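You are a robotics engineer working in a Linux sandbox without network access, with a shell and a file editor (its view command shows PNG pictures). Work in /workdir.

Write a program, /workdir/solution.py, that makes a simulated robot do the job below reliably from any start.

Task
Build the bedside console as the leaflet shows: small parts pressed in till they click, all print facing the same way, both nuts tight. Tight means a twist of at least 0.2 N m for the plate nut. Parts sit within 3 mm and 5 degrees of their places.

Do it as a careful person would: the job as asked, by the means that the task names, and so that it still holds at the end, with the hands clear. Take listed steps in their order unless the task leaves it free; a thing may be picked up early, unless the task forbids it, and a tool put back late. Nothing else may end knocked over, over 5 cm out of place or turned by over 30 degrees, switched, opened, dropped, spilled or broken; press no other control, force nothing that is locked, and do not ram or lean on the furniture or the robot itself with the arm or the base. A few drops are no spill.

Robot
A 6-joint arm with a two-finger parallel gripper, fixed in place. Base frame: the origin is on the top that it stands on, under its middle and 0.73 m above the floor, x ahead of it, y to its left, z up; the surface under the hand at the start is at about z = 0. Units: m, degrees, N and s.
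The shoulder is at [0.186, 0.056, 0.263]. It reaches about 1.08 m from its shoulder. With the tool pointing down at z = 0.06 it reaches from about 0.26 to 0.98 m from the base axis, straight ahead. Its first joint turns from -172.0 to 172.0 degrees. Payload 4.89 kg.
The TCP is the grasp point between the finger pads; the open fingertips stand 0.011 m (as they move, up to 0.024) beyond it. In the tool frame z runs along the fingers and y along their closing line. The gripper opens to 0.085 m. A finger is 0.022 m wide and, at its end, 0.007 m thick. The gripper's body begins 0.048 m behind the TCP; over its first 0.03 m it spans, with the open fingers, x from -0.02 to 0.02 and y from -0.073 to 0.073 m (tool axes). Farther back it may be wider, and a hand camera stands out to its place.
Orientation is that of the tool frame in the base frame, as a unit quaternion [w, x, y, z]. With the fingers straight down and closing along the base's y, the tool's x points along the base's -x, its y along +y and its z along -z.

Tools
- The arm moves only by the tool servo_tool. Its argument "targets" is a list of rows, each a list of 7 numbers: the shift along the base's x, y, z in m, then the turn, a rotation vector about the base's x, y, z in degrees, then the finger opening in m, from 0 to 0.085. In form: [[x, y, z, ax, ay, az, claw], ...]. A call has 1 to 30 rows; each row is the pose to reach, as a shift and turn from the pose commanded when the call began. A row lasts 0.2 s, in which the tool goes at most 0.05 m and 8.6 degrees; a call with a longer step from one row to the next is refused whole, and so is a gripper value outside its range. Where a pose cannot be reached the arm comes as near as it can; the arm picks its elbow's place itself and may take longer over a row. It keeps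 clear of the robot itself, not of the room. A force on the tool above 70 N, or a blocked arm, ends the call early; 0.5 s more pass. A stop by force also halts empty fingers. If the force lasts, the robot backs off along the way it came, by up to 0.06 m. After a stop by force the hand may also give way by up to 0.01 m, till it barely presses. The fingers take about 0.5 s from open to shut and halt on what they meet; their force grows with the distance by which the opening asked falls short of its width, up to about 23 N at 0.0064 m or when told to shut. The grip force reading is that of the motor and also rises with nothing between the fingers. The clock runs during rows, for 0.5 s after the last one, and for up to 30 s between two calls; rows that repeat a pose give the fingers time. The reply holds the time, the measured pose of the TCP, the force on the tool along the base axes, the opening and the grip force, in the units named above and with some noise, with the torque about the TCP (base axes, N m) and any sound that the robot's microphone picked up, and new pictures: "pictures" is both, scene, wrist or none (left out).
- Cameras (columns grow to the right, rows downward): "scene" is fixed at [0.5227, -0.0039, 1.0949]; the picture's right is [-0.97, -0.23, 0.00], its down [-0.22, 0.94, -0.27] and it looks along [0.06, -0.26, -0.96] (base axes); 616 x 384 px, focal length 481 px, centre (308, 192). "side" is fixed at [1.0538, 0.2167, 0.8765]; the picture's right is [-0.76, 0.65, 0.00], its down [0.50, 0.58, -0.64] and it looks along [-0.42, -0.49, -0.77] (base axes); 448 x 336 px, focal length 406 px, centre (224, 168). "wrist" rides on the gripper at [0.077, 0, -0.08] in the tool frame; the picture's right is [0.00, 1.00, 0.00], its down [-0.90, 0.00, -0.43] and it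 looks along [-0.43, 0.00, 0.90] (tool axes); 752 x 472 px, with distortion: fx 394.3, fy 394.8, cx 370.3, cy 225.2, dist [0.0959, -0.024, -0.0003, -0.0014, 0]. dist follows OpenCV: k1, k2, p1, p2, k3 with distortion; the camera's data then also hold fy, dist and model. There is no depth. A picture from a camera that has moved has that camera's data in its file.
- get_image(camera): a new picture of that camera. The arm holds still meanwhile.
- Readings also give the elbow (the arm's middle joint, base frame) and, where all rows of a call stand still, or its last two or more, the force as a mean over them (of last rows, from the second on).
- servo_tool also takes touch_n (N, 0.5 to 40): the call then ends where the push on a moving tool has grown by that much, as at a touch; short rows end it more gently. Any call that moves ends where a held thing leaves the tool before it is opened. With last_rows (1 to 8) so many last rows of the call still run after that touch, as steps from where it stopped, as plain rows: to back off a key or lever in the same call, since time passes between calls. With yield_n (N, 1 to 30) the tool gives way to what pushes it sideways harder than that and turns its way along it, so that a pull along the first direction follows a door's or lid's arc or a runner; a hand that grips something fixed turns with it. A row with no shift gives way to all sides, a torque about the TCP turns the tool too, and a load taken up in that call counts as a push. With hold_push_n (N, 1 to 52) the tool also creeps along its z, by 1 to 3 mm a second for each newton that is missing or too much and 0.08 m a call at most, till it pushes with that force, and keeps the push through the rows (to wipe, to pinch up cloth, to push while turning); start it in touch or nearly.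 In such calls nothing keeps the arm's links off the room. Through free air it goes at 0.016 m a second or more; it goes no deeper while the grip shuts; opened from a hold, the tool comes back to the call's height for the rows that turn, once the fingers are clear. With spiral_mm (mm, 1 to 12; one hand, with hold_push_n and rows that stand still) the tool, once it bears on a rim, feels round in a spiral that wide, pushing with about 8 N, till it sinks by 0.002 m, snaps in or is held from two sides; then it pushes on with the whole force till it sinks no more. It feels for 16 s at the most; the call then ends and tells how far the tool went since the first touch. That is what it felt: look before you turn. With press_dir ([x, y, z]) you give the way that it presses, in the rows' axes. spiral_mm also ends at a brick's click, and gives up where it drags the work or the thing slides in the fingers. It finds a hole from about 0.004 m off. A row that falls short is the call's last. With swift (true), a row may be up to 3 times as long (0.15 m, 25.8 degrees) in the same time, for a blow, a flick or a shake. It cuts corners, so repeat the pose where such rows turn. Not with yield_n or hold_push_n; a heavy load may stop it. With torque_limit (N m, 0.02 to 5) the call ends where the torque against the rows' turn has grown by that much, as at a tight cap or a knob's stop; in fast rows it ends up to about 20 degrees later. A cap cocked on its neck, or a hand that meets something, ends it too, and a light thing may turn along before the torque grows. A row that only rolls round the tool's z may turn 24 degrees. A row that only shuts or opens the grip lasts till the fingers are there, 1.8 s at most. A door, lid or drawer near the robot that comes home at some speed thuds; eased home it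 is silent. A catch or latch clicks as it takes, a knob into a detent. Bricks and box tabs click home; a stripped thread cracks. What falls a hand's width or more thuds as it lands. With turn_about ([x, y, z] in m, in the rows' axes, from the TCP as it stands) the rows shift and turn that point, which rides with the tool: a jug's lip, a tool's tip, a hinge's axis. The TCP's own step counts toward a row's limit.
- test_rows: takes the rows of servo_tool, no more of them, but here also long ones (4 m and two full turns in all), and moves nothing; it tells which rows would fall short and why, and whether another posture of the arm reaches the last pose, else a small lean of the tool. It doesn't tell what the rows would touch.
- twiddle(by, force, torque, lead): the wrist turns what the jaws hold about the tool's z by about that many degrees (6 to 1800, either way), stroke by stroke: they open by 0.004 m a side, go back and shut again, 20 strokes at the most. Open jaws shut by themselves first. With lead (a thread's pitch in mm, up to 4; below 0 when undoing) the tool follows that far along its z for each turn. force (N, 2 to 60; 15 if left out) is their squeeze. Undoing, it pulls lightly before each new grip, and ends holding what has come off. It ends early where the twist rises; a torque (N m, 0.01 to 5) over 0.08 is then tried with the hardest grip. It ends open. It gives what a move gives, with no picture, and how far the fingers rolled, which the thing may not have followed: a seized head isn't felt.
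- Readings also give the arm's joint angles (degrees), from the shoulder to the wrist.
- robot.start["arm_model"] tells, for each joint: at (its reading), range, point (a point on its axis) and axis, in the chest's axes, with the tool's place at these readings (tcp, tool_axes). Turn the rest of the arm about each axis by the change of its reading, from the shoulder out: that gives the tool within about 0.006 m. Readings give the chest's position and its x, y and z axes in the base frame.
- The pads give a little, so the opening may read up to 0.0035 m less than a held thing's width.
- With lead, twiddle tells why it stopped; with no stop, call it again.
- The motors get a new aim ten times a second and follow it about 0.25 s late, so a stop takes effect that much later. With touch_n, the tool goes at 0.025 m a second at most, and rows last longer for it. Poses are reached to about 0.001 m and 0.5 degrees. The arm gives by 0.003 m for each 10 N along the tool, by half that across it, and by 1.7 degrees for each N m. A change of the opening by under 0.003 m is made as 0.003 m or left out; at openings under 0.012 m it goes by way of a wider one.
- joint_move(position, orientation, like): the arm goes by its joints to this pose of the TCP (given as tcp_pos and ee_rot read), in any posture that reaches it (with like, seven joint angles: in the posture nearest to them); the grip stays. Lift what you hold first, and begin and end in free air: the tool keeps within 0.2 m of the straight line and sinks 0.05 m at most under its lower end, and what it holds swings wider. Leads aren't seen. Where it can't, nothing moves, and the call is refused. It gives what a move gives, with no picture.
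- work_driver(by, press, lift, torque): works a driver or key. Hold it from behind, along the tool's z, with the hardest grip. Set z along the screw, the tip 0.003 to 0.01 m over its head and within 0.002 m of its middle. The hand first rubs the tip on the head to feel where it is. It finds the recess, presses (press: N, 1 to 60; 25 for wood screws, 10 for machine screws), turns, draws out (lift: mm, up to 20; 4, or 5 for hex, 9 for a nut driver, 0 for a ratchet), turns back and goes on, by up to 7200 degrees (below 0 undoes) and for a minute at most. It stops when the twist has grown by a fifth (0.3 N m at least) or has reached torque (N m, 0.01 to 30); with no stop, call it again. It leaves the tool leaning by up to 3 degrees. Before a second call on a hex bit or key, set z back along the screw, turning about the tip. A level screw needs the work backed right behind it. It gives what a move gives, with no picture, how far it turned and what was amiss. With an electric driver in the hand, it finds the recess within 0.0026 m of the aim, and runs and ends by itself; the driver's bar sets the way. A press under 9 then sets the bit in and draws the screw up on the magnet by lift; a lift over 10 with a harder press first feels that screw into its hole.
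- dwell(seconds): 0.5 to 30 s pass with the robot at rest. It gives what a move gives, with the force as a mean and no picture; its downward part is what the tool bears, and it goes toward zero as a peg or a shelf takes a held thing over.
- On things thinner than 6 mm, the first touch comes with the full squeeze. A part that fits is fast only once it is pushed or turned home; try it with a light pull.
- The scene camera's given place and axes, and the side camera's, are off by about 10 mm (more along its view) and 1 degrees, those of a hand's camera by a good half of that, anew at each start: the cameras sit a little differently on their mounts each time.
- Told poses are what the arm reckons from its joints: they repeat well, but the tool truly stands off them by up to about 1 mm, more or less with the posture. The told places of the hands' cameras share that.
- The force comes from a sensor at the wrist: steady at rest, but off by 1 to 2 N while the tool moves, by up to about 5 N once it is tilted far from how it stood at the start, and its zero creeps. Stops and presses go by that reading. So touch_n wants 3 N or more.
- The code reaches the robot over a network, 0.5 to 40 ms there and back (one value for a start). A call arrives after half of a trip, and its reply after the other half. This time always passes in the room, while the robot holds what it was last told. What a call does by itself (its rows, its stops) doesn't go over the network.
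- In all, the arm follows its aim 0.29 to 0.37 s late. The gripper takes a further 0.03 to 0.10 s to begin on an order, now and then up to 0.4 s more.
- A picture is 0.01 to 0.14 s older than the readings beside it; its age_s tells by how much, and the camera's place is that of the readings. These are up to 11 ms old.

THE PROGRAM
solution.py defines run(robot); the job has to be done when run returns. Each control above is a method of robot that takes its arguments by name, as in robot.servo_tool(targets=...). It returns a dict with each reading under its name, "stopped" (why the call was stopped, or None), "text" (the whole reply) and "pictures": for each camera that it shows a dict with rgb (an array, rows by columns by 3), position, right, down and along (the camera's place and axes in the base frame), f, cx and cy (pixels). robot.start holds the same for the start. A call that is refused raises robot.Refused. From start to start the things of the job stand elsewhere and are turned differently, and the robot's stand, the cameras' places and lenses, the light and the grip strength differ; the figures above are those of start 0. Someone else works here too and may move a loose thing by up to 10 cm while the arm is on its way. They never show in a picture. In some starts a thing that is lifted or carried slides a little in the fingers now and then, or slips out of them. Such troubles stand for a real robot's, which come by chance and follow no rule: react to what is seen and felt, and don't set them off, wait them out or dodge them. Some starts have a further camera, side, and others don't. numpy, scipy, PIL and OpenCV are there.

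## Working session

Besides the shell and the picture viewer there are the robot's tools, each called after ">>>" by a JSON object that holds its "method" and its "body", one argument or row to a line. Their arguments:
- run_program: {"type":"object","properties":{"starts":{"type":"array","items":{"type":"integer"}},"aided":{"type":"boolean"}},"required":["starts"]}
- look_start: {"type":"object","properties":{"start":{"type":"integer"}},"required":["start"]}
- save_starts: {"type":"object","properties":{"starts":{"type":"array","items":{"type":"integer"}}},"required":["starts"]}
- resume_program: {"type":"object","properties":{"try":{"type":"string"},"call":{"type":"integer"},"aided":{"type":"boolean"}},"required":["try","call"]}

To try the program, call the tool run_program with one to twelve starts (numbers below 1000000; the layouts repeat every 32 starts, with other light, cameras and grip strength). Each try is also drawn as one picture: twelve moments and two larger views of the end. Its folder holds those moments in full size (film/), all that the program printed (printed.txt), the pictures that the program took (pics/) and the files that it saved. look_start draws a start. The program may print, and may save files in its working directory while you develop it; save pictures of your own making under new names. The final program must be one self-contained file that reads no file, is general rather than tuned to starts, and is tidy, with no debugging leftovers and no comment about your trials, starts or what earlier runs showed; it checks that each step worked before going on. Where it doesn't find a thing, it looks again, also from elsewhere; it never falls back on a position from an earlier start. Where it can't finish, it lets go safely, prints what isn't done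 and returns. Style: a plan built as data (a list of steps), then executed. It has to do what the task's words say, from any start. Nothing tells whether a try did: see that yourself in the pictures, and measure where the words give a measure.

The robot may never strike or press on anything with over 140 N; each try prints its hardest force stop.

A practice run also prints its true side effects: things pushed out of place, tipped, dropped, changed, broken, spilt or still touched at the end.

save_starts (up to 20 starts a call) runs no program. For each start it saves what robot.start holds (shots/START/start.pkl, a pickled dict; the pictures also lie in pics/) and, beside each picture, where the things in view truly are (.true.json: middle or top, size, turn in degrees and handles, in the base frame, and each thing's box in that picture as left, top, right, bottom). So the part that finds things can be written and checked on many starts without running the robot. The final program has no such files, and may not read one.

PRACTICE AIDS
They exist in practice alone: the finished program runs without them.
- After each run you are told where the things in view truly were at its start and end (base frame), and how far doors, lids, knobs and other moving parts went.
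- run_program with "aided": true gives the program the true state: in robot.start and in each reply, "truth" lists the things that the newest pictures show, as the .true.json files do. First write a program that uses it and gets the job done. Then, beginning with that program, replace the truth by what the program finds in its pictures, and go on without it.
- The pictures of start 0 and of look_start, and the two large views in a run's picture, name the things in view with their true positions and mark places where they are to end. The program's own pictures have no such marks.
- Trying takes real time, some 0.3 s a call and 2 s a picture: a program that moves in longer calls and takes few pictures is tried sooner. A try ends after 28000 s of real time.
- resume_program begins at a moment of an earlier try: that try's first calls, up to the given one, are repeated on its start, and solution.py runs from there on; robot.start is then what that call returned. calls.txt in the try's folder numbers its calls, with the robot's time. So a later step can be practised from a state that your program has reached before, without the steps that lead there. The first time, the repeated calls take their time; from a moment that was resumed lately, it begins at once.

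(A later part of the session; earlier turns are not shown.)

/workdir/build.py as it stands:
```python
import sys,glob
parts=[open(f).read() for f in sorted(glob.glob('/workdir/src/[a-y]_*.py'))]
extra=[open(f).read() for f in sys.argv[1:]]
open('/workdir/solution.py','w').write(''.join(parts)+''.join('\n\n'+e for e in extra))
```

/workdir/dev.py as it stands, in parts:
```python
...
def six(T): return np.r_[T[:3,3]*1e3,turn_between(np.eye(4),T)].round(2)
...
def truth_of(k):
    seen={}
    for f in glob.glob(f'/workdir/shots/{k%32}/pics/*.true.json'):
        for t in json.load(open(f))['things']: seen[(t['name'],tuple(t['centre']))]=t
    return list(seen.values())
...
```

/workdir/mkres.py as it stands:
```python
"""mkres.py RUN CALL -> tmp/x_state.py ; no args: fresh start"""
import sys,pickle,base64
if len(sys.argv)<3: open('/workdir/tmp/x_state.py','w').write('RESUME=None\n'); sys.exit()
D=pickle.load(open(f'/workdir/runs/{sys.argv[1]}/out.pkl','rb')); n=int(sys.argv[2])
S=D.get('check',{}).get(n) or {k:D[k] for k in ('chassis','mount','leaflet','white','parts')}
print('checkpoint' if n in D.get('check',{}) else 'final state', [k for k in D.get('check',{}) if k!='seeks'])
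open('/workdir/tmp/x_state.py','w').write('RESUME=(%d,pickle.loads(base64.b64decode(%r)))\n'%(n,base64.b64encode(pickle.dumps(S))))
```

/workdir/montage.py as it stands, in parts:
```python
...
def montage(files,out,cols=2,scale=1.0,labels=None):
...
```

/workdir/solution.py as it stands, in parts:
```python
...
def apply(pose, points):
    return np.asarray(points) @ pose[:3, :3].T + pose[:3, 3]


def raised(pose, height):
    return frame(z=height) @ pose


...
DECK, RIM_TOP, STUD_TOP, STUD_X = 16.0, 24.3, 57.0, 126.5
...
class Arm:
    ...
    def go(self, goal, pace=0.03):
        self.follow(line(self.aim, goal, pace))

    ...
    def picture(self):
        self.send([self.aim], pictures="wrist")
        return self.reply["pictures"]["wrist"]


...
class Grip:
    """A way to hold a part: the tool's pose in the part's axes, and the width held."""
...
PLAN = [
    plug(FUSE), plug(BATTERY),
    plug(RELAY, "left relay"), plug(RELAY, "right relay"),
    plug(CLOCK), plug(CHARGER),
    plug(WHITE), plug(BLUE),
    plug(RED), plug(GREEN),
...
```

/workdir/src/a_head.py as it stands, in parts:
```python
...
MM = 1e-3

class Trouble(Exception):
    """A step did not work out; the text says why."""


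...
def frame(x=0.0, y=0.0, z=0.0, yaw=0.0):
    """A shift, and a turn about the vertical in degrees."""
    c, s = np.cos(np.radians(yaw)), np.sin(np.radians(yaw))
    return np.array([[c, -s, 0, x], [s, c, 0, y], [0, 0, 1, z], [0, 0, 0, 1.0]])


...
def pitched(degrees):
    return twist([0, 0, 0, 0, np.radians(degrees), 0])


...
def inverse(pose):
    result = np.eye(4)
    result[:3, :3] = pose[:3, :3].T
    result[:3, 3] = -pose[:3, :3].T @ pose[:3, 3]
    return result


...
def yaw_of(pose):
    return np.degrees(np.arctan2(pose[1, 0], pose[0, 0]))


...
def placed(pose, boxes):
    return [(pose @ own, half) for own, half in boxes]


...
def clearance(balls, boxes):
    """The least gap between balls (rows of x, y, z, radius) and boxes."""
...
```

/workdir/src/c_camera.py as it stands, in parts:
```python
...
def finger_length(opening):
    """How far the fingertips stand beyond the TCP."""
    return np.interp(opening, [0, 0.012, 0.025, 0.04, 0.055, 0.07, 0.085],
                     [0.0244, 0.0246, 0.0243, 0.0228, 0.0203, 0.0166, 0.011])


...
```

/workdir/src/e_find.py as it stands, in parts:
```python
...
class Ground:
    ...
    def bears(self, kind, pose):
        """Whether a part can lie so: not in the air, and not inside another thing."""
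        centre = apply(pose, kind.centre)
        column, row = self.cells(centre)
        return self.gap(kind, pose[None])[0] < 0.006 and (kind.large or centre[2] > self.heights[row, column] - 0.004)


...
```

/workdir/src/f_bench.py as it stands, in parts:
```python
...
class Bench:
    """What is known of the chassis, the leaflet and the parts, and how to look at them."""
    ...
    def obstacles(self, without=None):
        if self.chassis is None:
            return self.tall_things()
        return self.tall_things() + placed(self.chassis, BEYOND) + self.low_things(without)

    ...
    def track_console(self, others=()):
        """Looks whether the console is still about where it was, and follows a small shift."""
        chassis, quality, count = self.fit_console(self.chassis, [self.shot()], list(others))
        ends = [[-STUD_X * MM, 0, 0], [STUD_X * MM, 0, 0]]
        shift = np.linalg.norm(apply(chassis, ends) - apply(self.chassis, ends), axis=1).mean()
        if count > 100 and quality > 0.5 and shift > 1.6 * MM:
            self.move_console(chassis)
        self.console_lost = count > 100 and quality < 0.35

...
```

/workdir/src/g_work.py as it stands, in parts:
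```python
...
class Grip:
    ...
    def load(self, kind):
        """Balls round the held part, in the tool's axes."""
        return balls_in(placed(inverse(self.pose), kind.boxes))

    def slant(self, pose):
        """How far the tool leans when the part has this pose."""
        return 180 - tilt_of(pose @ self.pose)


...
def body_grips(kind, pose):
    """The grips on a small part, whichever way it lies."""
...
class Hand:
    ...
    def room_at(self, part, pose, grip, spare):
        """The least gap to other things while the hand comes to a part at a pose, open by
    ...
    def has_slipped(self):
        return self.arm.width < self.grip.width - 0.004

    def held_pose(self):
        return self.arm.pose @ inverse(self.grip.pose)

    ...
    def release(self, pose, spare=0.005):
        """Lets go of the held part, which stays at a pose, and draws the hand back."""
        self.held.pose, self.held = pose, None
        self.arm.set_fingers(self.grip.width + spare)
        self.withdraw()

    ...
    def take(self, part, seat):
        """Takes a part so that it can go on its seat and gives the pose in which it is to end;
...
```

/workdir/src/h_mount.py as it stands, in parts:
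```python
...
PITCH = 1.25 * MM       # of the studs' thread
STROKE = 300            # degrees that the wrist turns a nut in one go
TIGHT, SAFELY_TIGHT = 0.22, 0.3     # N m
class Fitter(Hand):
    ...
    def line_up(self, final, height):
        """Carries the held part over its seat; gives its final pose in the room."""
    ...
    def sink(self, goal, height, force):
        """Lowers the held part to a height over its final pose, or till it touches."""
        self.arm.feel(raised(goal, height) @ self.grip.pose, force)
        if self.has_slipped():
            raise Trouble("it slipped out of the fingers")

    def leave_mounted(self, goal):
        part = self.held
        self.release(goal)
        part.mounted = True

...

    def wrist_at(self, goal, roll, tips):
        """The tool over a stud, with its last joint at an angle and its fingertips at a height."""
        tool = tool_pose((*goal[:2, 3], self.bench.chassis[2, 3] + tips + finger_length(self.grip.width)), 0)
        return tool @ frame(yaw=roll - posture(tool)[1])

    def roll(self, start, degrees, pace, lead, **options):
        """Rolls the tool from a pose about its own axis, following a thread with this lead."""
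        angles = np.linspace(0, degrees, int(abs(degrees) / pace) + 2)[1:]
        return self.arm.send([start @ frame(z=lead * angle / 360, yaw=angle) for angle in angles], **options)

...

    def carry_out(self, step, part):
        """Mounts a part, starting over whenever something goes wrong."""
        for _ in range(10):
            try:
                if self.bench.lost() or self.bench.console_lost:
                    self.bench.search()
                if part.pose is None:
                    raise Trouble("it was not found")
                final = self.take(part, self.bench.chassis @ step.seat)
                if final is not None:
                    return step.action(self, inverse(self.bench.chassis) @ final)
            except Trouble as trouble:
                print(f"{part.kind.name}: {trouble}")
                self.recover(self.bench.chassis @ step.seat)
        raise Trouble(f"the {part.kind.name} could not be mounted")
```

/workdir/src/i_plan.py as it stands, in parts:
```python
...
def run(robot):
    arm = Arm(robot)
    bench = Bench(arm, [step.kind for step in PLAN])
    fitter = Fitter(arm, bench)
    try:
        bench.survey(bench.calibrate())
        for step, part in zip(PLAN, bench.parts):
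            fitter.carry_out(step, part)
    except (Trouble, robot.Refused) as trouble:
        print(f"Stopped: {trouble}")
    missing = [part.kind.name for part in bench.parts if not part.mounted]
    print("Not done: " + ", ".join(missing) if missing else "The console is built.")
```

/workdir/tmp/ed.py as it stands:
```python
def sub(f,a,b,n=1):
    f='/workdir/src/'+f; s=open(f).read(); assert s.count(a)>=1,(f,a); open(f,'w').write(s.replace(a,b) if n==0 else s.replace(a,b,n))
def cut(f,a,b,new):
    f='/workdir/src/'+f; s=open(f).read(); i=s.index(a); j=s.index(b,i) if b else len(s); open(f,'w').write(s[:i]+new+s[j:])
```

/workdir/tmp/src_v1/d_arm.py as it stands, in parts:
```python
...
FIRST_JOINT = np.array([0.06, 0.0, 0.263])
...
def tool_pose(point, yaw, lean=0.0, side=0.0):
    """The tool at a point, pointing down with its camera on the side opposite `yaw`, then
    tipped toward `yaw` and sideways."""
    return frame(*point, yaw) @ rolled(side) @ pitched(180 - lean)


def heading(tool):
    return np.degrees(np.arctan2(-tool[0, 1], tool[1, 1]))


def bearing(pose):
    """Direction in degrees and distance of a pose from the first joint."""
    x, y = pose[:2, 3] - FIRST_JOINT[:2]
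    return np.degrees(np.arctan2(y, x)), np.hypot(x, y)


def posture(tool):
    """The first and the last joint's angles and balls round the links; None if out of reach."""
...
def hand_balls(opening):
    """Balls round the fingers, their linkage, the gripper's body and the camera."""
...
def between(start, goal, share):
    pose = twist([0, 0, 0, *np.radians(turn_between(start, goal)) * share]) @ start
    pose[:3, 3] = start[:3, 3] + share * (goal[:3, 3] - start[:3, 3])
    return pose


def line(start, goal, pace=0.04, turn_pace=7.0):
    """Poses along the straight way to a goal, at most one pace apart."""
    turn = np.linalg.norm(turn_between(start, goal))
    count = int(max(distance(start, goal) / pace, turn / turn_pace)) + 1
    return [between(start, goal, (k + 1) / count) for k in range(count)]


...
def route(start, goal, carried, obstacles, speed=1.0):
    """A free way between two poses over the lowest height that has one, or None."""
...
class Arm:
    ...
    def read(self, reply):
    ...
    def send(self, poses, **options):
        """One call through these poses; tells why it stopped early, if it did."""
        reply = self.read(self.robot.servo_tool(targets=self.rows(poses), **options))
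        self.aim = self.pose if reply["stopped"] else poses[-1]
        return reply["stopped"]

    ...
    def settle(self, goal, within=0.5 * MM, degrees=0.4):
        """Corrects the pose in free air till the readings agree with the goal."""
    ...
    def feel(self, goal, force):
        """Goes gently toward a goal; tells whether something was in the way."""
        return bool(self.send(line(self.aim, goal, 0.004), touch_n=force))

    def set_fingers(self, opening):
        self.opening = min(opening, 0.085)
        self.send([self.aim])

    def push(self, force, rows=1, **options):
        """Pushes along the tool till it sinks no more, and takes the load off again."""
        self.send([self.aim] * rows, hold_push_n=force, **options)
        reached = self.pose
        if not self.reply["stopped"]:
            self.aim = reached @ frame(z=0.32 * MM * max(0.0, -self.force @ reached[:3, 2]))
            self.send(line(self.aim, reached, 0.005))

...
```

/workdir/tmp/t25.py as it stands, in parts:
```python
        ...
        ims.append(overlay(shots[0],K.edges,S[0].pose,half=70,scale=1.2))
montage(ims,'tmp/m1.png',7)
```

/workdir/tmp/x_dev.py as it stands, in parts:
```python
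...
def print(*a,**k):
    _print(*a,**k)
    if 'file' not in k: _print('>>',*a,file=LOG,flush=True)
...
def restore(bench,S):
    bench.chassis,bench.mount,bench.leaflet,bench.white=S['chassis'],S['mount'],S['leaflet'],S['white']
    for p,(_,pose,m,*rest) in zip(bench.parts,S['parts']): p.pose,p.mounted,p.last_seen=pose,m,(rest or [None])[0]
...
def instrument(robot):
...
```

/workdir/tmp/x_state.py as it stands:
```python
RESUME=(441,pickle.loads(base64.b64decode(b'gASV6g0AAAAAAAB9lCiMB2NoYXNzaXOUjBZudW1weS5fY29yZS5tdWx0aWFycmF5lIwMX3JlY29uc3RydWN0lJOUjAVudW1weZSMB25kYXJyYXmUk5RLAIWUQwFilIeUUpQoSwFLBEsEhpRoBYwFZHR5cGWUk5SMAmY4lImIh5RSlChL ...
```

>>> {"method": "resume_program", "body": {
  "try": "015_start1",
  "call": 441,
  "aided": true
}}

```text
start 1: the program ran to its end; ended at 841 s after 53 calls; force stops 0; side effects: none; picture: runs/016_start1/film.png
truly, at the start (base frame, m): teak surround middle [0.862, -0.354, 0.013], turned -89.0 degrees; face plate middle [0.357, -0.361, 0.012], turned -87.0 degrees; block battery middle [0.99, -0.305, 0.009], turned -75.0 degrees; relay middle [0.562, -0.477, 0.012], turned -148.0 degrees; relay middle [0.478, -0.437, 0.012], turned -83.0 degrees; fuse middle [0.99, -0.378, 0.012], turned 69.0 degrees; clock module middle [0.728, -0.471, 0.018], turned 114.0 degrees; charging module middle [0.622, -0.448, 0.018], turned 74.0 degrees; dimmer module middle [0.478, -0.196, 0.022], turned -61.0 degrees; white switch middle [0.753, -0.036, 0.019], turned 32.0 degrees; blue switch middle [0.743, -0.198, 0.019], turned 5.0 degrees; red switch middle [0.601, -0.19, 0.019], turned -65.0 degrees; green switch middle [0.701, -0.146, 0.019], turned 75.0 degrees; dimmer cap middle [0.435, -0.04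, 0.009], turned 95.0 degrees; plate nut middle [0.127, -0.3, 0.01], turned -114.0 degrees; plate nut middle [0.226, -0.525, 0.01], turned -69.0 degrees
truly, at the end (base frame, m): teak surround middle [0.599, -0.331, 0.029], turned 0.0 degrees; face plate middle [0.6, -0.332, 0.054], turned -180.0 degrees; block battery middle [0.588, -0.366, 0.025], turned -179.0 degrees; relay middle [0.544, -0.366, 0.028], turned 0.0 degrees; fuse middle [0.5, -0.298, 0.028], turned 0.0 degrees; clock module middle [0.683, -0.366, 0.034], turned -180.0 degrees; charging module middle [0.632, -0.366, 0.034], turned -180.0 degrees; dimmer module middle [0.546, -0.298, 0.038], turned -89.0 degrees; white switch middle [0.701, -0.298, 0.035], turned -180.0 degrees; blue switch middle [0.665, -0.298, 0.035], turned 180.0 degrees; red switch middle [0.629, -0.298, 0.035], turned 180.0 degrees; green switch middle [0.593, -0.298, 0.035], turned 180.0 degrees; dimmer cap middle [0.546, -0.298, 0.059], turned 63.0 degrees; plate nut middle [0.727, -0.331, 0.061], turned 100.0 degrees; plate nut middle [0.226, -0.525, 0.01], turned -69.0 degrees; console chassis middle [0.6, -0.331, 0.028], turned 180.0 degrees
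plate nut: stopped in row 7: the held thing left the tool; the commanded pose is now the measured one
 * angle / 360, yaw=angle) for angle in angles], **options)
           ~~~~~~~~~~~~~^^^^^^^^^^^^^^^^^^^^^^^^^^^^^^^^^^^^^^^^^^^^^^^^^^^^^^^^^^^^^^^^^^^^^^^^^^^^^^^^^
  File "solution.py", line 769, in send
    reply = self.read(self.robot.servo_tool(targets=self.rows(poses), **options))
                      ~~~~~~~~~~~~~~~~~~~~~^^^^^^^^^^^^^^^^^^^^^^^^^^^^^^^^^^^^^
  File "solution.py", line 1915, in call
    r=getattr(s.r,name)(**kw); s.n+=1
           ~~~~~~~~~~~~^^
Refused: row 1 steps farther than a row can; nothing moved

calls 493 841.3 106
```

```bash
cd /workdir; cat runs/016_start1/log.txt | cut -c1-210 | head -24
```

```text
== plate nut 441 738.6
  review #445 [('plate n', 0.69)] ([-0.2, -0.7, -1.3], 0.3, 'tilt', 0, 0)
  grasp #448 True slant 15 w 0.027 0.0269 grip N 27.4
   #450 [] t 753.8 z 0.0534 F [0.7, 1.1, 0.1] Tz 0.05 w 0.0 stopped in row 7: the held thing left the tool
>> plate nut: stopped in row 7: the held thing left the tool; the commanded pose is now the measured one
  search #452 ['plate nut']
  seek #473 plate nut True [(0.71, 39, 1), (0.71, 39, 1), (0.56, 22, 180)] ([-0.8, -1.1, -1.3], -0.2, 'tilt', 0, 0) at [395.0, -26.8, 0.0]
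  review #477 [('plate n', 0.67)] ([-0.4, -1.1, -1.3], -0.2, 'tilt', 0, 0)
  grasp #480 True slant 0 w 0.027 0.0269 grip N 27.6
  console 0.64 158 [ 1.6 -0.5  0.2]
  sunk to 11.0
   #491 [8, 3] t 834.9 z 0.0779 F [1.8, 1.3, 0.4] Tz 0.04 w 0.0261 went: [-0.0001, 0.0002, -0.0006] | stopped in row 1: sank
   #492 [0.08] t 840.2 z 0.077 F [0.4, 0.8, 0.2] Tz 0.04 w 0.0261 
>>  * angle / 360, yaw=angle) for angle in angles], **options)
           ~~~~~~~~~~~~~^^^^^^^^^^^^^^^^^^^^^^^^^^^^^^^^^^^^^^^^^^^^^^^^^^^^^^^^^^^^^^^^^^^^^^^^^^^^^^^^^
  File "solution.py", line 769, in send
    reply = self.read(self.robot.servo_tool(targets=self.rows(poses), **options))
                      ~~~~~~~~~~~~~~~~~~~~~^^^^^^^^^^^^^^^^^^^^^^^^^^^^^^^^^^^^^
  File "solution.py", line 1915, in call
    r=getattr(s.r,name)(**kw); s.n+=1
           ~~~~~~~~~~~~^^
```

```bash
cd /workdir; python3 - <<'E'
exec(open('/workdir/tmp/ed.py').read())
sub('f_bench.py','shift > 1.6 * MM','shift > 3 * MM')
cut('h_mount.py','    def wrist_at','    def carry_out','''    def roll(self, goal, degrees, pace, **options):
        """Goes to a pose close by while the tool rolls by so much about its own axis."""
        start, unrolled = self.arm.aim, goal @ frame(yaw=-degrees)
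        shares = np.linspace(0, 1, int(abs(degrees) / pace) + 3)[1:]
        return self.arm.send([between(start, unrolled, share) @ frame(yaw=share * degrees)
                              for share in shares], **options)

    def wind_back(self, goal, height):
        """Turns the wrist to the start of a stroke, with the TCP at a height over a stud."""
        back = self.arm.reply["joint angles"][-1] + STROKE / 2
        start = tool_pose((*goal[:2, 3], height), heading(self.arm.pose)) @ frame(yaw=-back)
        stopped = self.roll(start, -back, 22)
        if stopped:
            raise Trouble(stopped)
        self.arm.settle(start, 0.8 * MM, 3)

    def grip_again(self, goal):
        """Takes a new grip on a nut, above its neighbours; gives the torque reading at no load."""
        arm = self.arm
        arm.set_fingers(self.grip.width + 0.009)
        self.wind_back(goal, goal[2, 3] + 0.011 + finger_length(self.grip.width))
        zero = arm.torque[2]
        arm.set_fingers(0)
        if abs(arm.width - self.grip.width) > 0.003:
            raise Trouble("the nut is not on its stud")
        return zero

    def tighten(self, zero):
        """Turns a seated nut on in small steps; gives the most torque that it has taken."""
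        most = 0.0
        for _ in range(25):
            self.roll(self.arm.aim @ frame(yaw=6), 6, 7)
            torque = zero - self.arm.torque[2]
            most = max(most, torque)
            if most > SAFELY_TIGHT or (most > TIGHT and torque < most - 0.02):
                break
        return most

    def screw_on(self, final):
        """Sets the held nut on its stud, runs it down and tightens it."""
        arm, goal = self.arm, self.line_up(final, 0.028)
        self.wind_back(goal, arm.aim[2, 3])
        goal = goal @ frame(yaw=yaw_of(self.held_pose()) - yaw_of(goal))
        self.sink(goal, 0.011, 4)
        arm.push(8, spiral_mm=3)
        for strokes in range(1, 12):
            seated = self.roll(arm.aim @ frame(z=PITCH * STROKE / 360, yaw=STROKE), STROKE, 22,
                               torque_limit=0.08)
            zero = self.grip_again(goal)
            if seated and self.tighten(zero) > TIGHT:
                return self.leave_mounted(goal)
            if seated:
                self.grip_again(goal)
        raise Trouble("the nut did not tighten")

''')
E
python3 mkres.py 016_start1 452 && python3 build.py tmp/x_dev.py tmp/x_state.py
```

```text
checkpoint [441, 452]
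```

>>> {"method": "resume_program", "body": {
  "try": "016_start1",
  "call": 452,
  "aided": true
}}

```text
start 1: the program ran to its end; ended at 2257 s after 924 calls; force stops 0; side effects: none; picture: runs/017_start1/film.png
truly, at the start (base frame, m): teak surround middle [0.862, -0.354, 0.013], turned -89.0 degrees; face plate middle [0.357, -0.361, 0.012], turned -87.0 degrees; block battery middle [0.99, -0.305, 0.009], turned -75.0 degrees; relay middle [0.562, -0.477, 0.012], turned -148.0 degrees; relay middle [0.478, -0.437, 0.012], turned -83.0 degrees; fuse middle [0.99, -0.378, 0.012], turned 69.0 degrees; clock module middle [0.728, -0.471, 0.018], turned 114.0 degrees; charging module middle [0.622, -0.448, 0.018], turned 74.0 degrees; dimmer module middle [0.478, -0.196, 0.022], turned -61.0 degrees; white switch middle [0.753, -0.036, 0.019], turned 32.0 degrees; blue switch middle [0.743, -0.198, 0.019], turned 5.0 degrees; red switch middle [0.601, -0.19, 0.019], turned -65.0 degrees; green switch middle [0.701, -0.146, 0.019], turned 75.0 degrees; dimmer cap middle [0.435, -0.04, 0.009], turned 95.0 degrees; plate nut middle [0.127, -0.3, 0.01], turned -114.0 degrees; plate nut middle [0.226, -0.525, 0.01], turned -69.0 degrees
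truly, at the end (base frame, m): teak surround middle [0.601, -0.327, 0.029], turned 2.0 degrees; face plate middle [0.602, -0.327, 0.054], turned -178.0 degrees; clock module middle [0.685, -0.359, 0.034], turned -178.0 degrees; charging module middle [0.634, -0.361, 0.034], turned -178.0 degrees; dimmer module middle [0.546, -0.295, 0.038], turned -88.0 degrees; white switch middle [0.701, -0.291, 0.035], turned -178.0 degrees; blue switch middle [0.665, -0.292, 0.035], turned -178.0 degrees; red switch middle [0.629, -0.293, 0.035], turned -178.0 degrees; green switch middle [0.593, -0.294, 0.035], turned -179.0 degrees; dimmer cap middle [0.547, -0.295, 0.059], turned 64.0 degrees; plate nut middle [0.728, -0.323, 0.055], turned 47.0 degrees; console chassis middle [0.601, -0.327, 0.028], turned -178.0 degrees; leaflet middle [0.6, -0.629, 0.133], turned 180.0 degrees; pump middle [1.155, -0.316, 0.073], turned 180.0 degrees; pump middle [1.155, -0.241, 0.073], turned -180.0 degrees
plate nut: the nut did not tighten
plate nut: stopped in row 4: the held thing left the tool; the commanded pose is now the measured one
plate nut: stopped in row 4: the held thing left the tool; the commanded pose is now the measured one
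plate nut: stopped in row 3: the held thing left the tool; the commanded pose is now the measured one
plate nut: stopped in row 3: the held thing left the tool; the commanded pose is now the measured one
plate nut: stopped in row 4: the held thing left the tool; the commanded pose is now the measured one
plate nut: the fingers met something on their way down
plate nut: stopped in row 4: the held thing left the tool; the commanded pose is now the measured one
plate nut: the fingers met something on their way down
plate nut: the fingers met something on their way down
Traceback (most recent call last):
  File "solution.py", line 1985, in run
    if not part.mounted: w.carry_out(step,part)
                         ~~~~~~~~~~~^^^^^^^^^^^
  File "solution.py", line 1951, in g
    r=f(*a,**k)
  File "solution.py", line 1857, in carry_out
    raise Trouble(f"the {part.kind.name} could not be mounted")
<run_path>.Trouble: the plate nut could not be mounted

calls 1376 2257.1 1418
```

```bash
cd /workdir; cat runs/017_start1/log.txt | cut -c1-170 | head -50
```

```text
== plate nut 452 756.5
  search #452 ['plate nut']
   #453 [] t 757.8 z 0.1209 F [0.2, 1.6, -0.3] Tz 0.06 w 0.085 heard: thud
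  seek #473 plate nut True [(0.63, 31, 90), (0.61, 29, 90), (0.52, 21, 90)] ([-0.9, -0.4, -1.2], -0.4, 'tilt', 90, 90) at [365.9, -67.2, 14.0]
  review #477 [('plate n', 0.71)] ([-1.0, -0.7, -1.2], -0.4, 'tilt', 90, 90)
  grasp #482 True slant 60 w 0.027 0.0269 grip N 27.7
   #485 [4] t 820.8 z 0.0292 F [1.7, 0.6, 0.7] Tz -0.02 w 0.0269 stopped in row 7: touch
  release [0. 0. 0.] Tz -0.02
  moved aside True
  search #488 ['plate nut']
  seek #509 plate nut True [(0.72, 39, 0), (0.71, 39, 0), (0.52, 20, 180)] ([-1.0, -1.0, -1.3], 0.4, 'tilt', 0, 0) at [330.2, -29.7, 0.0]
  review #513 [('plate n', 0.68)] ([-1.0, -0.8, -1.3], 0.4, 'tilt', 0, 0)
  grasp #516 True slant 0 w 0.027 0.0261 grip N 28.1
  console 0.51 259 [-0.2 -0.2 -0.4]
   #521 [4] t 886.3 z 0.0828 F [0.4, 1.7, -0.2] Tz 0.03 w 0.0261 stopped in row 5: touch
  sunk to 12.0
   #522 [8, 3] t 891.7 z 0.0798 F [2.1, 1.1, 0.6] Tz 0.04 w 0.0261 went: [-0.0002, 0.0001, -0.0004] | stopped in row 1: sank
   #523 [0.08] t 896.2 z 0.0787 F [0.0, 1.6, -0.1] Tz 0.06 w 0.0261 
   #527 [0.08] t 906.9 z 0.078 F [1.5, 3.8, -0.4] Tz 0.06 w 0.0261 
   #531 [0.08] t 918.4 z 0.078 F [4.8, 2.2, -0.5] Tz 0.04 w 0.0261 
   #535 [0.08] t 929.6 z 0.0781 F [5.5, 1.8, 0.1] Tz 0.04 w 0.0261 
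   #539 [0.08] t 939.9 z 0.0777 F [1.9, 3.4, 0.4] Tz 0.04 w 0.0261 
   #543 [0.08] t 949.9 z 0.0782 F [4.9, 2.1, 0.2] Tz 0.04 w 0.0261 
   #547 [0.08] t 960.2 z 0.0781 F [1.8, 3.7, 0.3] Tz 0.05 w 0.0261 
   #551 [0.08] t 967.9 z 0.0793 F [0.3, 1.4, -0.1] Tz -0.04 w 0.0261 stopped in row 4: the torque grew by the amount asked
   #583 [0.08] t 1003.9 z 0.0791 F [1.0, 1.3, -0.3] Tz -0.11 w 0.0269 stopped in row 2: the torque grew by the amount asked
   #615 [0.08] t 1039.5 z 0.0793 F [0.5, 1.0, 0.2] Tz -0.06 w 0.0269 stopped in row 2: the torque grew by the amount asked
   #625 [] t 1050.8 z 0.0888 F [1.0, 1.3, 1.5] Tz 0.02 w 0.0 stopped in row 2: the held thing left the tool
   #647 [0.08] t 1075.7 z 0.0789 F [1.5, 2.0, 0.7] Tz -0.07 w 0.0269 stopped in row 2: the torque grew by the amount asked
>> plate nut: the nut did not tighten
   #681 [] t 1113.4 z 0.1006 F [0.9, 1.9, -0.4] Tz 0.02 w 0.0 stopped in row 4: the held thing left the tool
>> plate nut: stopped in row 4: the held thing left the tool; the commanded pose is now the measured one
  search #681 ['plate nut']
  seek #702 plate nut False [(0.63, 32, 0), (0.62, 31, 0), (0.48, 19, 14)] ([54.8, 16.7, 28.5], -0.3, 'tilt', 0, 0) at False
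  seek #722 plate nut False [(0.62, 31, 0), (0.44, 16, 11), (0.44, 16, 15)] ([54.8, 16.7, 28.5], -0.3, 'tilt', 0, 0) at False
  seek #879 plate nut False [(0.58, 28, 1), (0.4, 11, 174), (0.37, 10, 13)] ([141.4, 66.7, 28.5], -0.3, 'tilt', 0, 0) at False
  seek #899 plate nut False [(0.31, 4, 104), (0.29, 3, 62), (0.29, 3, 96)] ([54.8, 116.7, 28.5], -0.3, 'tilt', 0, 0) at False
  seek #919 plate nut False [(0.59, 28, 0), (0.45, 17, 18), (0.43, 15, 17)] ([-31.8, 66.7, 28.5], -0.3, 'tilt', 0, 0) at False
  seek #939 plate nut True [(0.6, 30, 0), (0.48, 19, 20), (0.46, 17, 17)] ([-0.5, -0.5, -0.7], -0.2, 'tilt', 0, 0) at [-126.1, -0.8, 45.6]
  review #944 [('plate n', 0.5)] ([-0.7, -0.4, -0.7], -0.2, 'tilt', 0, 0)
  grasp #947 True slant 0 w 0.027 0.0265 grip N 27.9
   #949 [] t 1533.7 z 0.1003 F [0.7, 1.4, 0.4] Tz 0.02 w 0.0 stopped in row 4: the held thing left the tool
>> plate nut: stopped in row 4: the held thing left the tool; the commanded pose is now the measured one
  search #949 ['plate nut']
  seek #970 plate nut False [(0.61, 30, 1), (0.45, 16, 13), (0.45, 15, 103)] ([-0.8, -2.9, 28.2], 0.3, 'tilt', 0, 0) at False
  seek #990 plate nut True [(0.61, 30, 0), (0.48, 19, 17), (0.43, 13, 95)] ([-0.6, -0.6, -0.8], -0.5, 'tilt', 17, 0) at [-129.1, -3.8, 45.9]
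  review #994 [('plate n', 0.51)] ([0.1, -0.4, -0.8], -0.5, 'tilt', 17, 0)
  grasp #997 True slant 8 w 0.027 0.0273 grip N 27.8
   #999 [] t 1634.8 z 0.0999 F [0.5, 0.7, 0.4] Tz 0.02 w 0.0 stopped in row 3: the held thing left the tool
>> plate nut: stopped in row 3: the held thing left the tool; the commanded pose is now the measured one
```

```bash
cd /workdir; cat > tmp/x_nut2.py <<'E'
def run(robot):
    spy,arm,bench,w=instrument(robot); restore(bench,RESUME[1]); goal=bench.chassis@PLAN[-2].seat
    w.held=bench.parts[-2]; w.grip=Grip(np.eye(4),0.0261)
    for tips,pace in ((0.056,7),(0.0543,7),(0.052,7),(0.052,2)):
        arm.set_fingers(0.035); w.wind_back(goal,bench.chassis[2,3]+0.057+finger_length(0.026))
        turn=(heading(arm.aim)-yaw_of(bench.chassis))%180
        w.roll(arm.aim@frame(yaw=turn),turn,22); start=tool_pose(apply(bench.chassis,[-STUD_X*MM,0,tips+finger_length(0.026)]),heading(arm.aim)); arm.go(start); arm.settle(start)
        zero=arm.torque[2]; arm.set_fingers(0); row=[]
        for k in range(12):
            w.roll(arm.aim@frame(yaw=6),6,pace); row.append((round(float(zero-arm.torque[2]),2),arm.width,round(float(arm.pose[2,3]*1e3),1),round(float(arm.force[2]),1)))
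        arm.picture(); print(tips,'grip',arm.reply['grasp_force'],[r[0] for r in row],[round(r[1]*1e3,1) for r in row],row[-1][2:],[(t['centre'],t['yaw']) for t in spy.truth if t['name']=='plate nut'][:1])
        arm.set_fingers(0.035); arm.go(raised(arm.aim,0.005))
E
python3 mkres.py 017_start1 488 && python3 build.py tmp/x_dev.py tmp/x_state.py tmp/x_nut2.py; sed -i 's/RESUME=(488/RESUME=(551/' solution.py
```

```text
checkpoint [452, 488, 681, 949, 1001, 1224, 1254, 1283, 1318, 1347]
```

>>> {"method": "resume_program", "body": {
  "try": "017_start1",
  "call": 551,
  "aided": true
}}

```text
start 1: the program ran to its end; ended at 1073 s after 83 calls; force stops 0; side effects: none; picture: runs/018_start1/film.png
truly, at the start (base frame, m): teak surround middle [0.862, -0.354, 0.013], turned -89.0 degrees; face plate middle [0.357, -0.361, 0.012], turned -87.0 degrees; block battery middle [0.99, -0.305, 0.009], turned -75.0 degrees; relay middle [0.562, -0.477, 0.012], turned -148.0 degrees; relay middle [0.478, -0.437, 0.012], turned -83.0 degrees; fuse middle [0.99, -0.378, 0.012], turned 69.0 degrees; clock module middle [0.728, -0.471, 0.018], turned 114.0 degrees; charging module middle [0.622, -0.448, 0.018], turned 74.0 degrees; dimmer module middle [0.478, -0.196, 0.022], turned -61.0 degrees; white switch middle [0.753, -0.036, 0.019], turned 32.0 degrees; blue switch middle [0.743, -0.198, 0.019], turned 5.0 degrees; red switch middle [0.601, -0.19, 0.019], turned -65.0 degrees; green switch middle [0.701, -0.146, 0.019], turned 75.0 degrees; dimmer cap middle [0.435, -0.04, 0.009], turned 95.0 degrees; plate nut middle [0.127, -0.3, 0.01], turned -114.0 degrees; plate nut middle [0.226, -0.525, 0.01], turned -69.0 degrees
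truly, at the end (base frame, m): teak surround middle [0.6, -0.331, 0.029], turned 0.0 degrees; face plate middle [0.6, -0.332, 0.054], turned 180.0 degrees; clock module middle [0.683, -0.366, 0.034], turned -180.0 degrees; charging module middle [0.632, -0.366, 0.034], turned -180.0 degrees; dimmer module middle [0.546, -0.298, 0.038], turned -89.0 degrees; white switch middle [0.701, -0.299, 0.036], turned 179.0 degrees; blue switch middle [0.665, -0.298, 0.035], turned 180.0 degrees; red switch middle [0.629, -0.298, 0.035], turned -180.0 degrees; green switch middle [0.593, -0.298, 0.035], turned 180.0 degrees; dimmer cap middle [0.546, -0.298, 0.059], turned 63.0 degrees; plate nut middle [0.727, -0.331, 0.055], turned 46.0 degrees; plate nut middle [0.226, -0.525, 0.01], turned -69.0 degrees; console chassis middle [0.6, -0.331, 0.028], turned 180.0 degrees; leaflet middle [0.6, -0.629, 0.133], turned 180.0 degrees; pump middle [1.155, -0.316, 0.073], turned 180.0 degrees; pump middle [1.155, -0.241, 0.073], turned -180.0 degrees
0.056 grip 27.6 [-0.03, -0.14, -0.21, -0.28, -0.34, -0.2, -0.16, -0.06, -0.12, -0.34, -0.24, -0.16] [26.5, 26.1, 26.1, 26.5, 26.5, 26.9, 26.9, 26.9, 26.1, 26.5, 26.9, 26.9] (79.0, 0.1) [([0.727, -0.331, 0.055], 50.0)]
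0.0543 grip 27.8 [-0.25, -0.16, -0.08, -0.11, -0.37, -0.26, -0.19, -0.09, -0.1, -0.34, -0.23, -0.18] [26.9, 26.9, 26.9, 26.1, 26.5, 26.9, 26.9, 26.9, 26.5, 26.5, 26.9, 26.9] (76.7, -0.2) [([0.727, -0.331, 0.055], 49.0)]
0.052 grip 27.9 [-0.24, -0.16, -0.07, 0.01, -0.27, -0.25, -0.18, -0.08, -0.01, -0.29, -0.27, -0.17] [26.9, 26.9, 26.9, 26.5, 26.5, 26.9, 26.9, 26.9, 26.5, 26.5, 26.9, 26.9] (74.7, 0.5) [([0.727, -0.331, 0.055], 48.0)]
0.052 grip 28.5 [-0.22, -0.14, -0.1, -0.01, -0.24, -0.26, -0.19, -0.11, 0.01, -0.18, -0.28, -0.1] [26.9, 26.9, 26.9, 26.5, 26.1, 26.9, 26.9, 26.9, 26.5, 26.1, 26.9, 26.9] (74.7, -0.2) [([0.727, -0.331, 0.055], 46.0)]
```

```bash
cd /workdir; python3 - <<'E'
exec(open('/workdir/tmp/ed.py').read())
sub('h_mount.py','torque = zero - self.arm.torque[2]','torque = self.arm.torque[2] - zero')
sub('h_mount.py','for _ in range(25):','for _ in range(15):')
cut('h_mount.py','        for strokes in range(1, 12):','    def carry_out','''        for _ in range(13):
            seated = self.roll(arm.aim @ frame(z=PITCH * STROKE / 360, yaw=STROKE), STROKE, 22,
                               torque_limit=0.08)
            zero = self.grip_again(goal)
            if seated and self.tighten(zero) > TIGHT:
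                return self.leave_mounted(goal)
        if arm.feel(raised(arm.aim, 0.012), 4):
            self.release(goal)
            raise Failure("a nut is on its thread but does not get tight")
        raise Trouble("it did not take the thread")

''')
sub('h_mount.py','''            seated = self.roll(arm.aim @ frame(z=PITCH * STROKE / 360, yaw=STROKE), STROKE, 22,
                               torque_limit=0.08)
''','''            stroke = STROKE / 2 - arm.reply["joint angles"][-1]
            seated = self.roll(arm.aim @ frame(z=PITCH * stroke / 360, yaw=stroke), stroke, 22,
                               torque_limit=0.08)
''')
sub('h_mount.py','''        raise Trouble(f"the {part.kind.name} could not be mounted")''','''        raise Failure(f"the {part.kind.name} could not be mounted")''')
sub('h_mount.py','''                if final is not None:
                    return step.action(self, inverse(self.bench.chassis) @ final)
            except Trouble as trouble:
                print(f"{part.kind.name}: {trouble}")
''','''                if final is not None:
                    return step.action(self, inverse(self.bench.chassis) @ final)
            except Trouble as trouble:
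                print(f"{part.kind.name}: {trouble}")
                self.bench.console_lost |= bool(self.held) and not self.has_slipped()
''')
sub('a_head.py','''class Trouble(Exception):
    """A step did not work out; the text says why."""
''','''class Failure(Exception):
    """The job cannot go on; the text says why."""


class Trouble(Failure):
    """Something did not work out, but may be tried again."""
''')
sub('i_plan.py','except (Trouble, robot.Refused) as trouble:\n        print(f"Stopped: {trouble}")','except (Failure, robot.Refused) as failure:\n        print(f"Stopped: {failure}")')
sub('e_find.py','self.heights[row, column] - 0.004','self.heights[row, column] - 0.007')
E
cat > tmp/t26.py <<'E'
exec(open('/workdir/dev.py').read())
# offline planner check over layouts
import os
CH=pickle.load(open('tmp/chposes.pkl','rb'))
class FakeArm:
    width=0.085
    def can_reach(s,p): return True
class Sim(Fitter):
    def grasp(s,part,grip,opening):
        tool=part.pose@grip.pose; start=raised(s.bench.chassis,0.15)@pitched(180); start=tool_pose(start[:3,3],bearing(start)[0])
        if route(start,tool@frame(z=-0.08),hand_balls(0.05),s.bench.obstacles()) is None: s.note.append('noway'); return False
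        s.held,s.grip=part,grip; s.note.append('slant%d/open%d'%(grip.slant(part.pose),(opening-grip.width)*1e3)); return True
    def set_down(s,pose): s.held.pose=pose; s.note.append('aside')
    def lower_and_leave(s): s.note.append('slid'); s.held.pose=s.slidto
for k in map(int,sys.argv[1:]) if len(sys.argv)>1 else range(32):
    t0=time.time(); arm=FakeArm(); b=Bench(arm,[s.kind for s in PLAN]); w=Sim(arm,b); x,y,a=CH[k]; b.chassis=frame(x,y,0,np.degrees(a)); T=truth_of(k)
    L=[t for t in T if t['name']=='leaflet']; b.leaflet=frame(*L[0]['centre'][:2],0,yaw_of(b.chassis))@frame(y=-0.066) if L else b.chassis@frame(y=0.232)
    def follow(poses): w.slidto=poses[-1]@inverse(w.grip.pose)
    arm.follow=follow; out=[]
    for p in b.parts:
        c=[t for t in T if t['name']==p.kind.name]
        if c: p.pose=frame(*c[0]['centre'][:2],0,c[0]['yaw']); T.remove(c[0])
        else: out.append('UNSEEN '+p.kind.name)
    for s,p in zip(PLAN,b.parts):
        w.note=[]; t1=time.time()
        if p.pose is not None:
            at=p.pose
            try:
                for _ in range(3):
                    f=w.take(p,b.chassis@s.seat)
                    if f is not None: break
            except Trouble as e: w.note.append('FAIL %s r%.2f'%(np.round(six(inverse(b.chassis)@at)[:2]),bearing(at)[1]))
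            if w.note!=['slant0/open16'] and w.note!=['slant0/open15'] or time.time()-t1>6: out.append('%s:%s %.0fs'%(p.kind.name,','.join(w.note),time.time()-t1))
        p.pose,p.mounted=b.chassis@s.seat,True
    print(k,'%.0fs'%(time.time()-t0),'; '.join(out),flush=True)
E
(python3 tmp/t26.py $(seq 0 2 31) > tmp/o1.txt 2>&1 &) ; timeout 560 python3 tmp/t26.py $(seq 1 2 31) > tmp/o2.txt 2>&1; sleep 5; sort -n tmp/o1.txt tmp/o2.txt | cut -c1-330
```

```text
0 5s block battery:slant30/open16,aside,slant0/open16 0s; plate nut:slant30/open15,aside,slant0/open15 2s
1 5s fuse:slant30/open16,aside,slant0/open16 0s; block battery:slant30/open16,aside,slant0/open16 0s; plate nut:slant14/open15,aside,slant0/open15 2s
2 6s block battery:slant14/open16,aside,slant0/open16 0s; dimmer cap:slant14/open16,aside,slant0/open16 2s; plate nut:slant30/open15,aside,slant0/open15 2s
3 3s charging module:slant0/open10 0s; blue switch:slant44/open16,aside,slant0/open16 0s
4 5s fuse:slant14/open16,aside,slant0/open16 0s; plate nut:slant14/open15,aside,slant0/open15 2s
5 5s block battery:slant14/open16,aside,slant0/open16 0s; plate nut:slant14/open15,aside,slant0/open15 2s
6 9s face plate:FAIL [247. -58.] r0.26 0s; plate nut:slant14/open15,aside,slant0/open15 3s; plate nut:slant30/open15,aside,slant0/open15 3s
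7 4s block battery:slant14/open16,aside,slant0/open16 0s; relay:slant0/open6 0s
8 6s fuse:slant30/open16,aside,slant0/open16 0s; blue switch:slant14/open16,aside,slant0/open16 0s; dimmer cap:slant14/open16,aside,slant0/open16 2s
9 5s block battery:slant30/open16,aside,slant0/open16 0s; white switch:slant14/open16,aside,slant0/open16 0s; face plate:slant0/open16,slid,slant0/open16 1s; plate nut:slant30/open15,aside,slant0/open15 2s
10 20s fuse:slant30/open16,aside,slant0/open16 0s; block battery:slant44/open16,aside,slant0/open16 0s; charging module:slant15/open16,aside,slant0/open16 0s; blue switch:slant14/open16,aside,slant0/open16 0s; plate nut:noway,noway,noway,noway,noway,noway,noway,noway,noway,noway,noway,noway,noway,noway,noway,noway,noway,noway,no
11 3s fuse:slant14/open16,aside,slant0/open16 0s; teak surround:slant14/open16,slid,slant0/open16 1s
12 8s relay:slant0/open9 0s; dimmer module:slant14/open16,aside,slant0/open16 0s; face plate:slant0/open16,slid,slant0/open16 1s; plate nut:slant30/open15,aside,slant0/open15 4s
13 7s block battery:slant30/open16,aside,slant0/open16 0s; green switch:slant14/open16,aside,slant0/open16 0s; plate nut:slant14/open15,aside,slant0/open15 2s; plate nut:slant14/open15,aside,slant0/open15 2s
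14 7s relay:slant44/open6,aside,slant0/open15 0s; charging module:slant0/open10 0s; blue switch:slant30/open16,aside,slant0/open16 0s; plate nut:slant14/open15,aside,slant0/open15 2s; plate nut:slant14/open15,aside,slant0/open15 2s
15 7s charging module:slant0/open16,aside,slant0/open16 0s; red switch:slant0/open16,aside,slant0/open16 0s; face plate:slant30/open16,slid,slant0/open6 1s; dimmer cap:slant30/open16,aside,slant0/open16 2s; plate nut:slant14/open15,aside,slant0/open15 2s
16 4s fuse:FAIL [-321.  235.] r1.02 0s; block battery:slant30/open16,aside,slant0/open16 0s; blue switch:slant44/open16,aside,slant0/open16 0s
17 5s fuse:slant14/open16,aside,slant0/open16 0s; block battery:slant30/open16,aside,slant0/open16 0s; plate nut:slant14/open15,aside,slant0/open15 2s
18 11s teak surround:slant14/open16,slid,slant0/open16 1s; face plate:slant0/open16,slid,slant0/open16 1s; plate nut:slant14/open15,aside,slant0/open15 2s; plate nut:slant30/open15,aside,slant0/open15 6s
19 5s block battery:FAIL [-434.  213.] r1.04 0s; plate nut:slant14/open15,aside,slant0/open15 2s
20 4s fuse:slant44/open6,aside,slant0/open16 0s; block battery:slant14/open16,aside,slant0/open16 0s; relay:slant0/open6 0s; teak surround:slant0/open16,slid,slant0/open16 1s
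21 5s fuse:slant30/open16,aside,slant0/open16 0s; block battery:FAIL [-353.  212.] r1.05 0s; blue switch:slant30/open16,aside,slant0/open16 0s; plate nut:slant14/open15,aside,slant0/open15 2s
22 5s dimmer module:slant0/open16,aside,slant0/open16 0s; plate nut:slant14/open15,aside,slant0/open15 2s
23 5s fuse:slant44/open16,aside,slant0/open16 0s; plate nut:slant14/open15,aside,slant0/open15 2s
25 5s face plate:FAIL [277. -78.] r0.27 0s; plate nut:slant14/open15,aside,slant0/open15 2s
27 4s face plate:slant0/open16,slid,slant0/open16 1s
29 8s fuse:slant30/open16,aside,slant0/open16 0s; blue switch:slant30/open16,aside,slant0/open16 0s; dimmer cap:slant14/open16,aside,slant0/open16 2s; plate nut:slant15/open15,aside,slant0/open15 2s; plate nut:slant14/open15,aside,slant0/open15 2s
31 11s relay:slant0/open16,aside,slant0/open15 0s; red switch:slant0/open10 0s; face plate:slant14/open16,slid,slant0/open16 1s; plate nut:slant30/open15,aside,slant0/open15 3s; plate nut:slant30/open15,aside,slant0/open15 4s
```

```bash
cd /workdir; sort -n tmp/o1.txt | tail -4 | cut -c1-330; grep '^10 ' tmp/o1.txt | sed 's/noway,//g' | cut -c150-500; cat > tmp/t27.py <<'E'
src=open('/workdir/tmp/t26.py').read().split('for k in map')[0]; exec(src)
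def setup(k,name):
    arm=FakeArm(); b=Bench(arm,[s.kind for s in PLAN]); w=Sim(arm,b); x,y,a=CH[k]; b.chassis=frame(x,y,0,np.degrees(a)); T=truth_of(k); w.note=[]
    L=[t for t in T if t['name']=='leaflet']; b.leaflet=frame(*L[0]['centre'][:2],0,yaw_of(b.chassis))@frame(y=-0.066) if L else b.chassis@frame(y=0.232)
    for p in b.parts:
        c=[t for t in T if t['name']==p.kind.name]; p.pose=frame(*c[0]['centre'][:2],0,c[0]['yaw']); T.remove(c[0])
    for s,p in zip(PLAN,b.parts):
        if p.kind.name==name: return b,w,p,b.chassis@s.seat
        p.pose,p.mounted=b.chassis@s.seat,True
if __name__=='__main__':
  for k,name in ((16,'fuse'),(19,'block battery'),(21,'block battery')):
    b,w,p,seat=setup(k,name); print(k,name,'leaflet',six(inverse(b.chassis)@b.leaflet)[:2],'bearing',np.round(bearing(p.pose),2),'yaw',round(yaw_of(p.pose)),'robot at',six(inverse(b.chassis))[:2])
    for g in body_grips(p.kind,p.pose):
        tool=p.pose@g.pose
        if posture(tool):
            ob=b.obstacles(p); hb=hand_balls(round(g.width+0.01,3)); A=posture(tool)[2]; H=np.c_[apply(tool,hb[:,:3]),hb[:,3]]
            print('  slant',round(g.slant(p.pose)),'cost',g.cost,'room %.1f'%(w.room_at(p,p.pose,g,0.01)*1e3),'hand-table %.1f'%((H[:,2]-H[:,3]).min()*1e3),'hand-ob %.1f'%(clearance(H,ob)*1e3),'arm-ob %.1f'%(clearance(A,ob)*1e3))
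E
python3 tmp/t27.py
```

```text
24 6s block battery:slant15/open16,aside,slant0/open16 0s; relay:slant0/open6,aside,slant0/open15 1s; white switch:slant14/open16,aside,slant0/open16 0s; plate nut:slant14/open15,aside,slant0/open15 2s
26 6s dimmer module:slant14/open16,aside,slant0/open16 0s; face plate:slant30/open16,slid,slant0/open16 1s; plate nut:slant14/open15,aside,slant0/open15 2s
28 6s fuse:slant14/open16,aside,slant0/open16 0s; plate nut:slant14/open15,aside,slant0/open15 2s; plate nut:slant14/open15,aside,slant0/open15 2s
30 4s fuse:FAIL [-379.  220.] r1.04 0s; block battery:slant30/open16,aside,slant0/open16 0s; relay:slant14/open15,aside,slant0/open15 0s; clock module:slant14/open16,aside,slant0/open16 0s
pen16 0s; blue switch:slant14/open16,aside,slant0/open16 0s; plate nut:slant30/open15,aside,slant45/open15,aside,slant0/open15 17s
16 fuse leaflet [ -0. 232.] bearing [-28.74   1.02] yaw -177 robot at [ 636. -257.]
  slant 60 cost 0 room -90.5 hand-table -0.1 hand-ob -23.4 arm-ob -82.5
  slant 60 cost 0.4 room -88.9 hand-table 2.4 hand-ob -22.5 arm-ob -80.9
  slant 60 cost 1.2 room -87.3 hand-table 4.8 hand-ob -21.6 arm-ob -79.3
  slant 45 cost 0 room -51.2 hand-table 0.8 hand-ob -9.9 arm-ob -43.2
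  slant 45 cost 0.4 room -49.3 hand-table 4.3 hand-ob -8.5 arm-ob -41.3
  slant 45 cost 1.2 room -47.1 hand-table 8.3 hand-ob -6.9 arm-ob -39.1
  slant 45 cost 0 room -51.2 hand-table 0.8 hand-ob -20.4 arm-ob -43.2
  slant 45 cost 0.4 room -49.3 hand-table 4.3 hand-ob -19.0 arm-ob -41.3
  slant 45 cost 1.2 room -47.1 hand-table 8.3 hand-ob -17.4 arm-ob -39.1
  slant 60 cost 0 room -90.5 hand-table -28.9 hand-ob -24.1 arm-ob -82.5
  slant 60 cost 0.4 room -88.9 hand-table -26.4 hand-ob -26.5 arm-ob -80.9
  slant 60 cost 1.2 room -87.3 hand-table -23.9 hand-ob -28.7 arm-ob -79.3
19 block battery leaflet [  0. 232.] bearing [-24.55   1.04] yaw 49 robot at [ 576. -221.]
  slant 45 cost 0 room -23.1 hand-table -0.7 hand-ob -23.1 arm-ob 35.4
  slant 45 cost 0.4 room -19.3 hand-table 2.8 hand-ob -19.3 arm-ob 38.7
  slant 45 cost 1.2 room -13.8 hand-table 7.3 hand-ob -13.8 arm-ob 43.1
  slant 60 cost 0 room -45.0 hand-table -32.8 hand-ob -22.0 arm-ob -37.0
  slant 60 cost 0.4 room -42.5 hand-table -30.3 hand-ob -18.4 arm-ob -34.5
  slant 60 cost 1.2 room -38.9 hand-table -27.0 hand-ob -16.6 arm-ob -30.9
21 block battery leaflet [ -0. 232.] bearing [-30.8    1.05] yaw 10 robot at [ 608. -325.]
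```

```bash
cd /workdir; cat > tmp/t28.py <<'E'
exec(open('/workdir/tmp/t27.py').read().split("if __name__")[0])
def draw(b,p,S=0.42):
    im=np.full((int(900*S),int(1300*S),3),255,np.uint8); I=inverse(b.chassis); C=np.array(list(itertools.product((-1,1),repeat=3)))
    def px(P): q=apply(I,P)*1e3; return np.c_[(q[:,0]+560)*S,(450-q[:,1])*S].astype(np.int32)
    for pose,h in b.obstacles(p):
        if h.max()<0.5: cv2.polylines(im,[cv2.convexHull(px(apply(pose,h*C)))],True,(0,0,0))
    for pose,h in placed(p.pose,p.kind.boxes): cv2.fillConvexPoly(im,cv2.convexHull(px(apply(pose,h*C))),(0,0,255))
    cv2.line(im,*[tuple(a.tolist()) for a in px(np.array([FIRST_JOINT,p.pose[:3,3]]))],(0,200,0))
    return im,px
if __name__=='__main__':
    ims=[]
    for k,name in ((16,'fuse'),(19,'block battery'),(21,'block battery'),(30,'fuse'),(6,'face plate'),(25,'face plate')):
        b,w,p,seat=setup(k,name); im,_=draw(b,p); cv2.putText(im,str(k),(5,20),0,0.7,(0,0,0)); ims.append(im)
    montage(ims,'tmp/m1.png',2)
E
python3 tmp/t28.py
```

```text
(no output)
```

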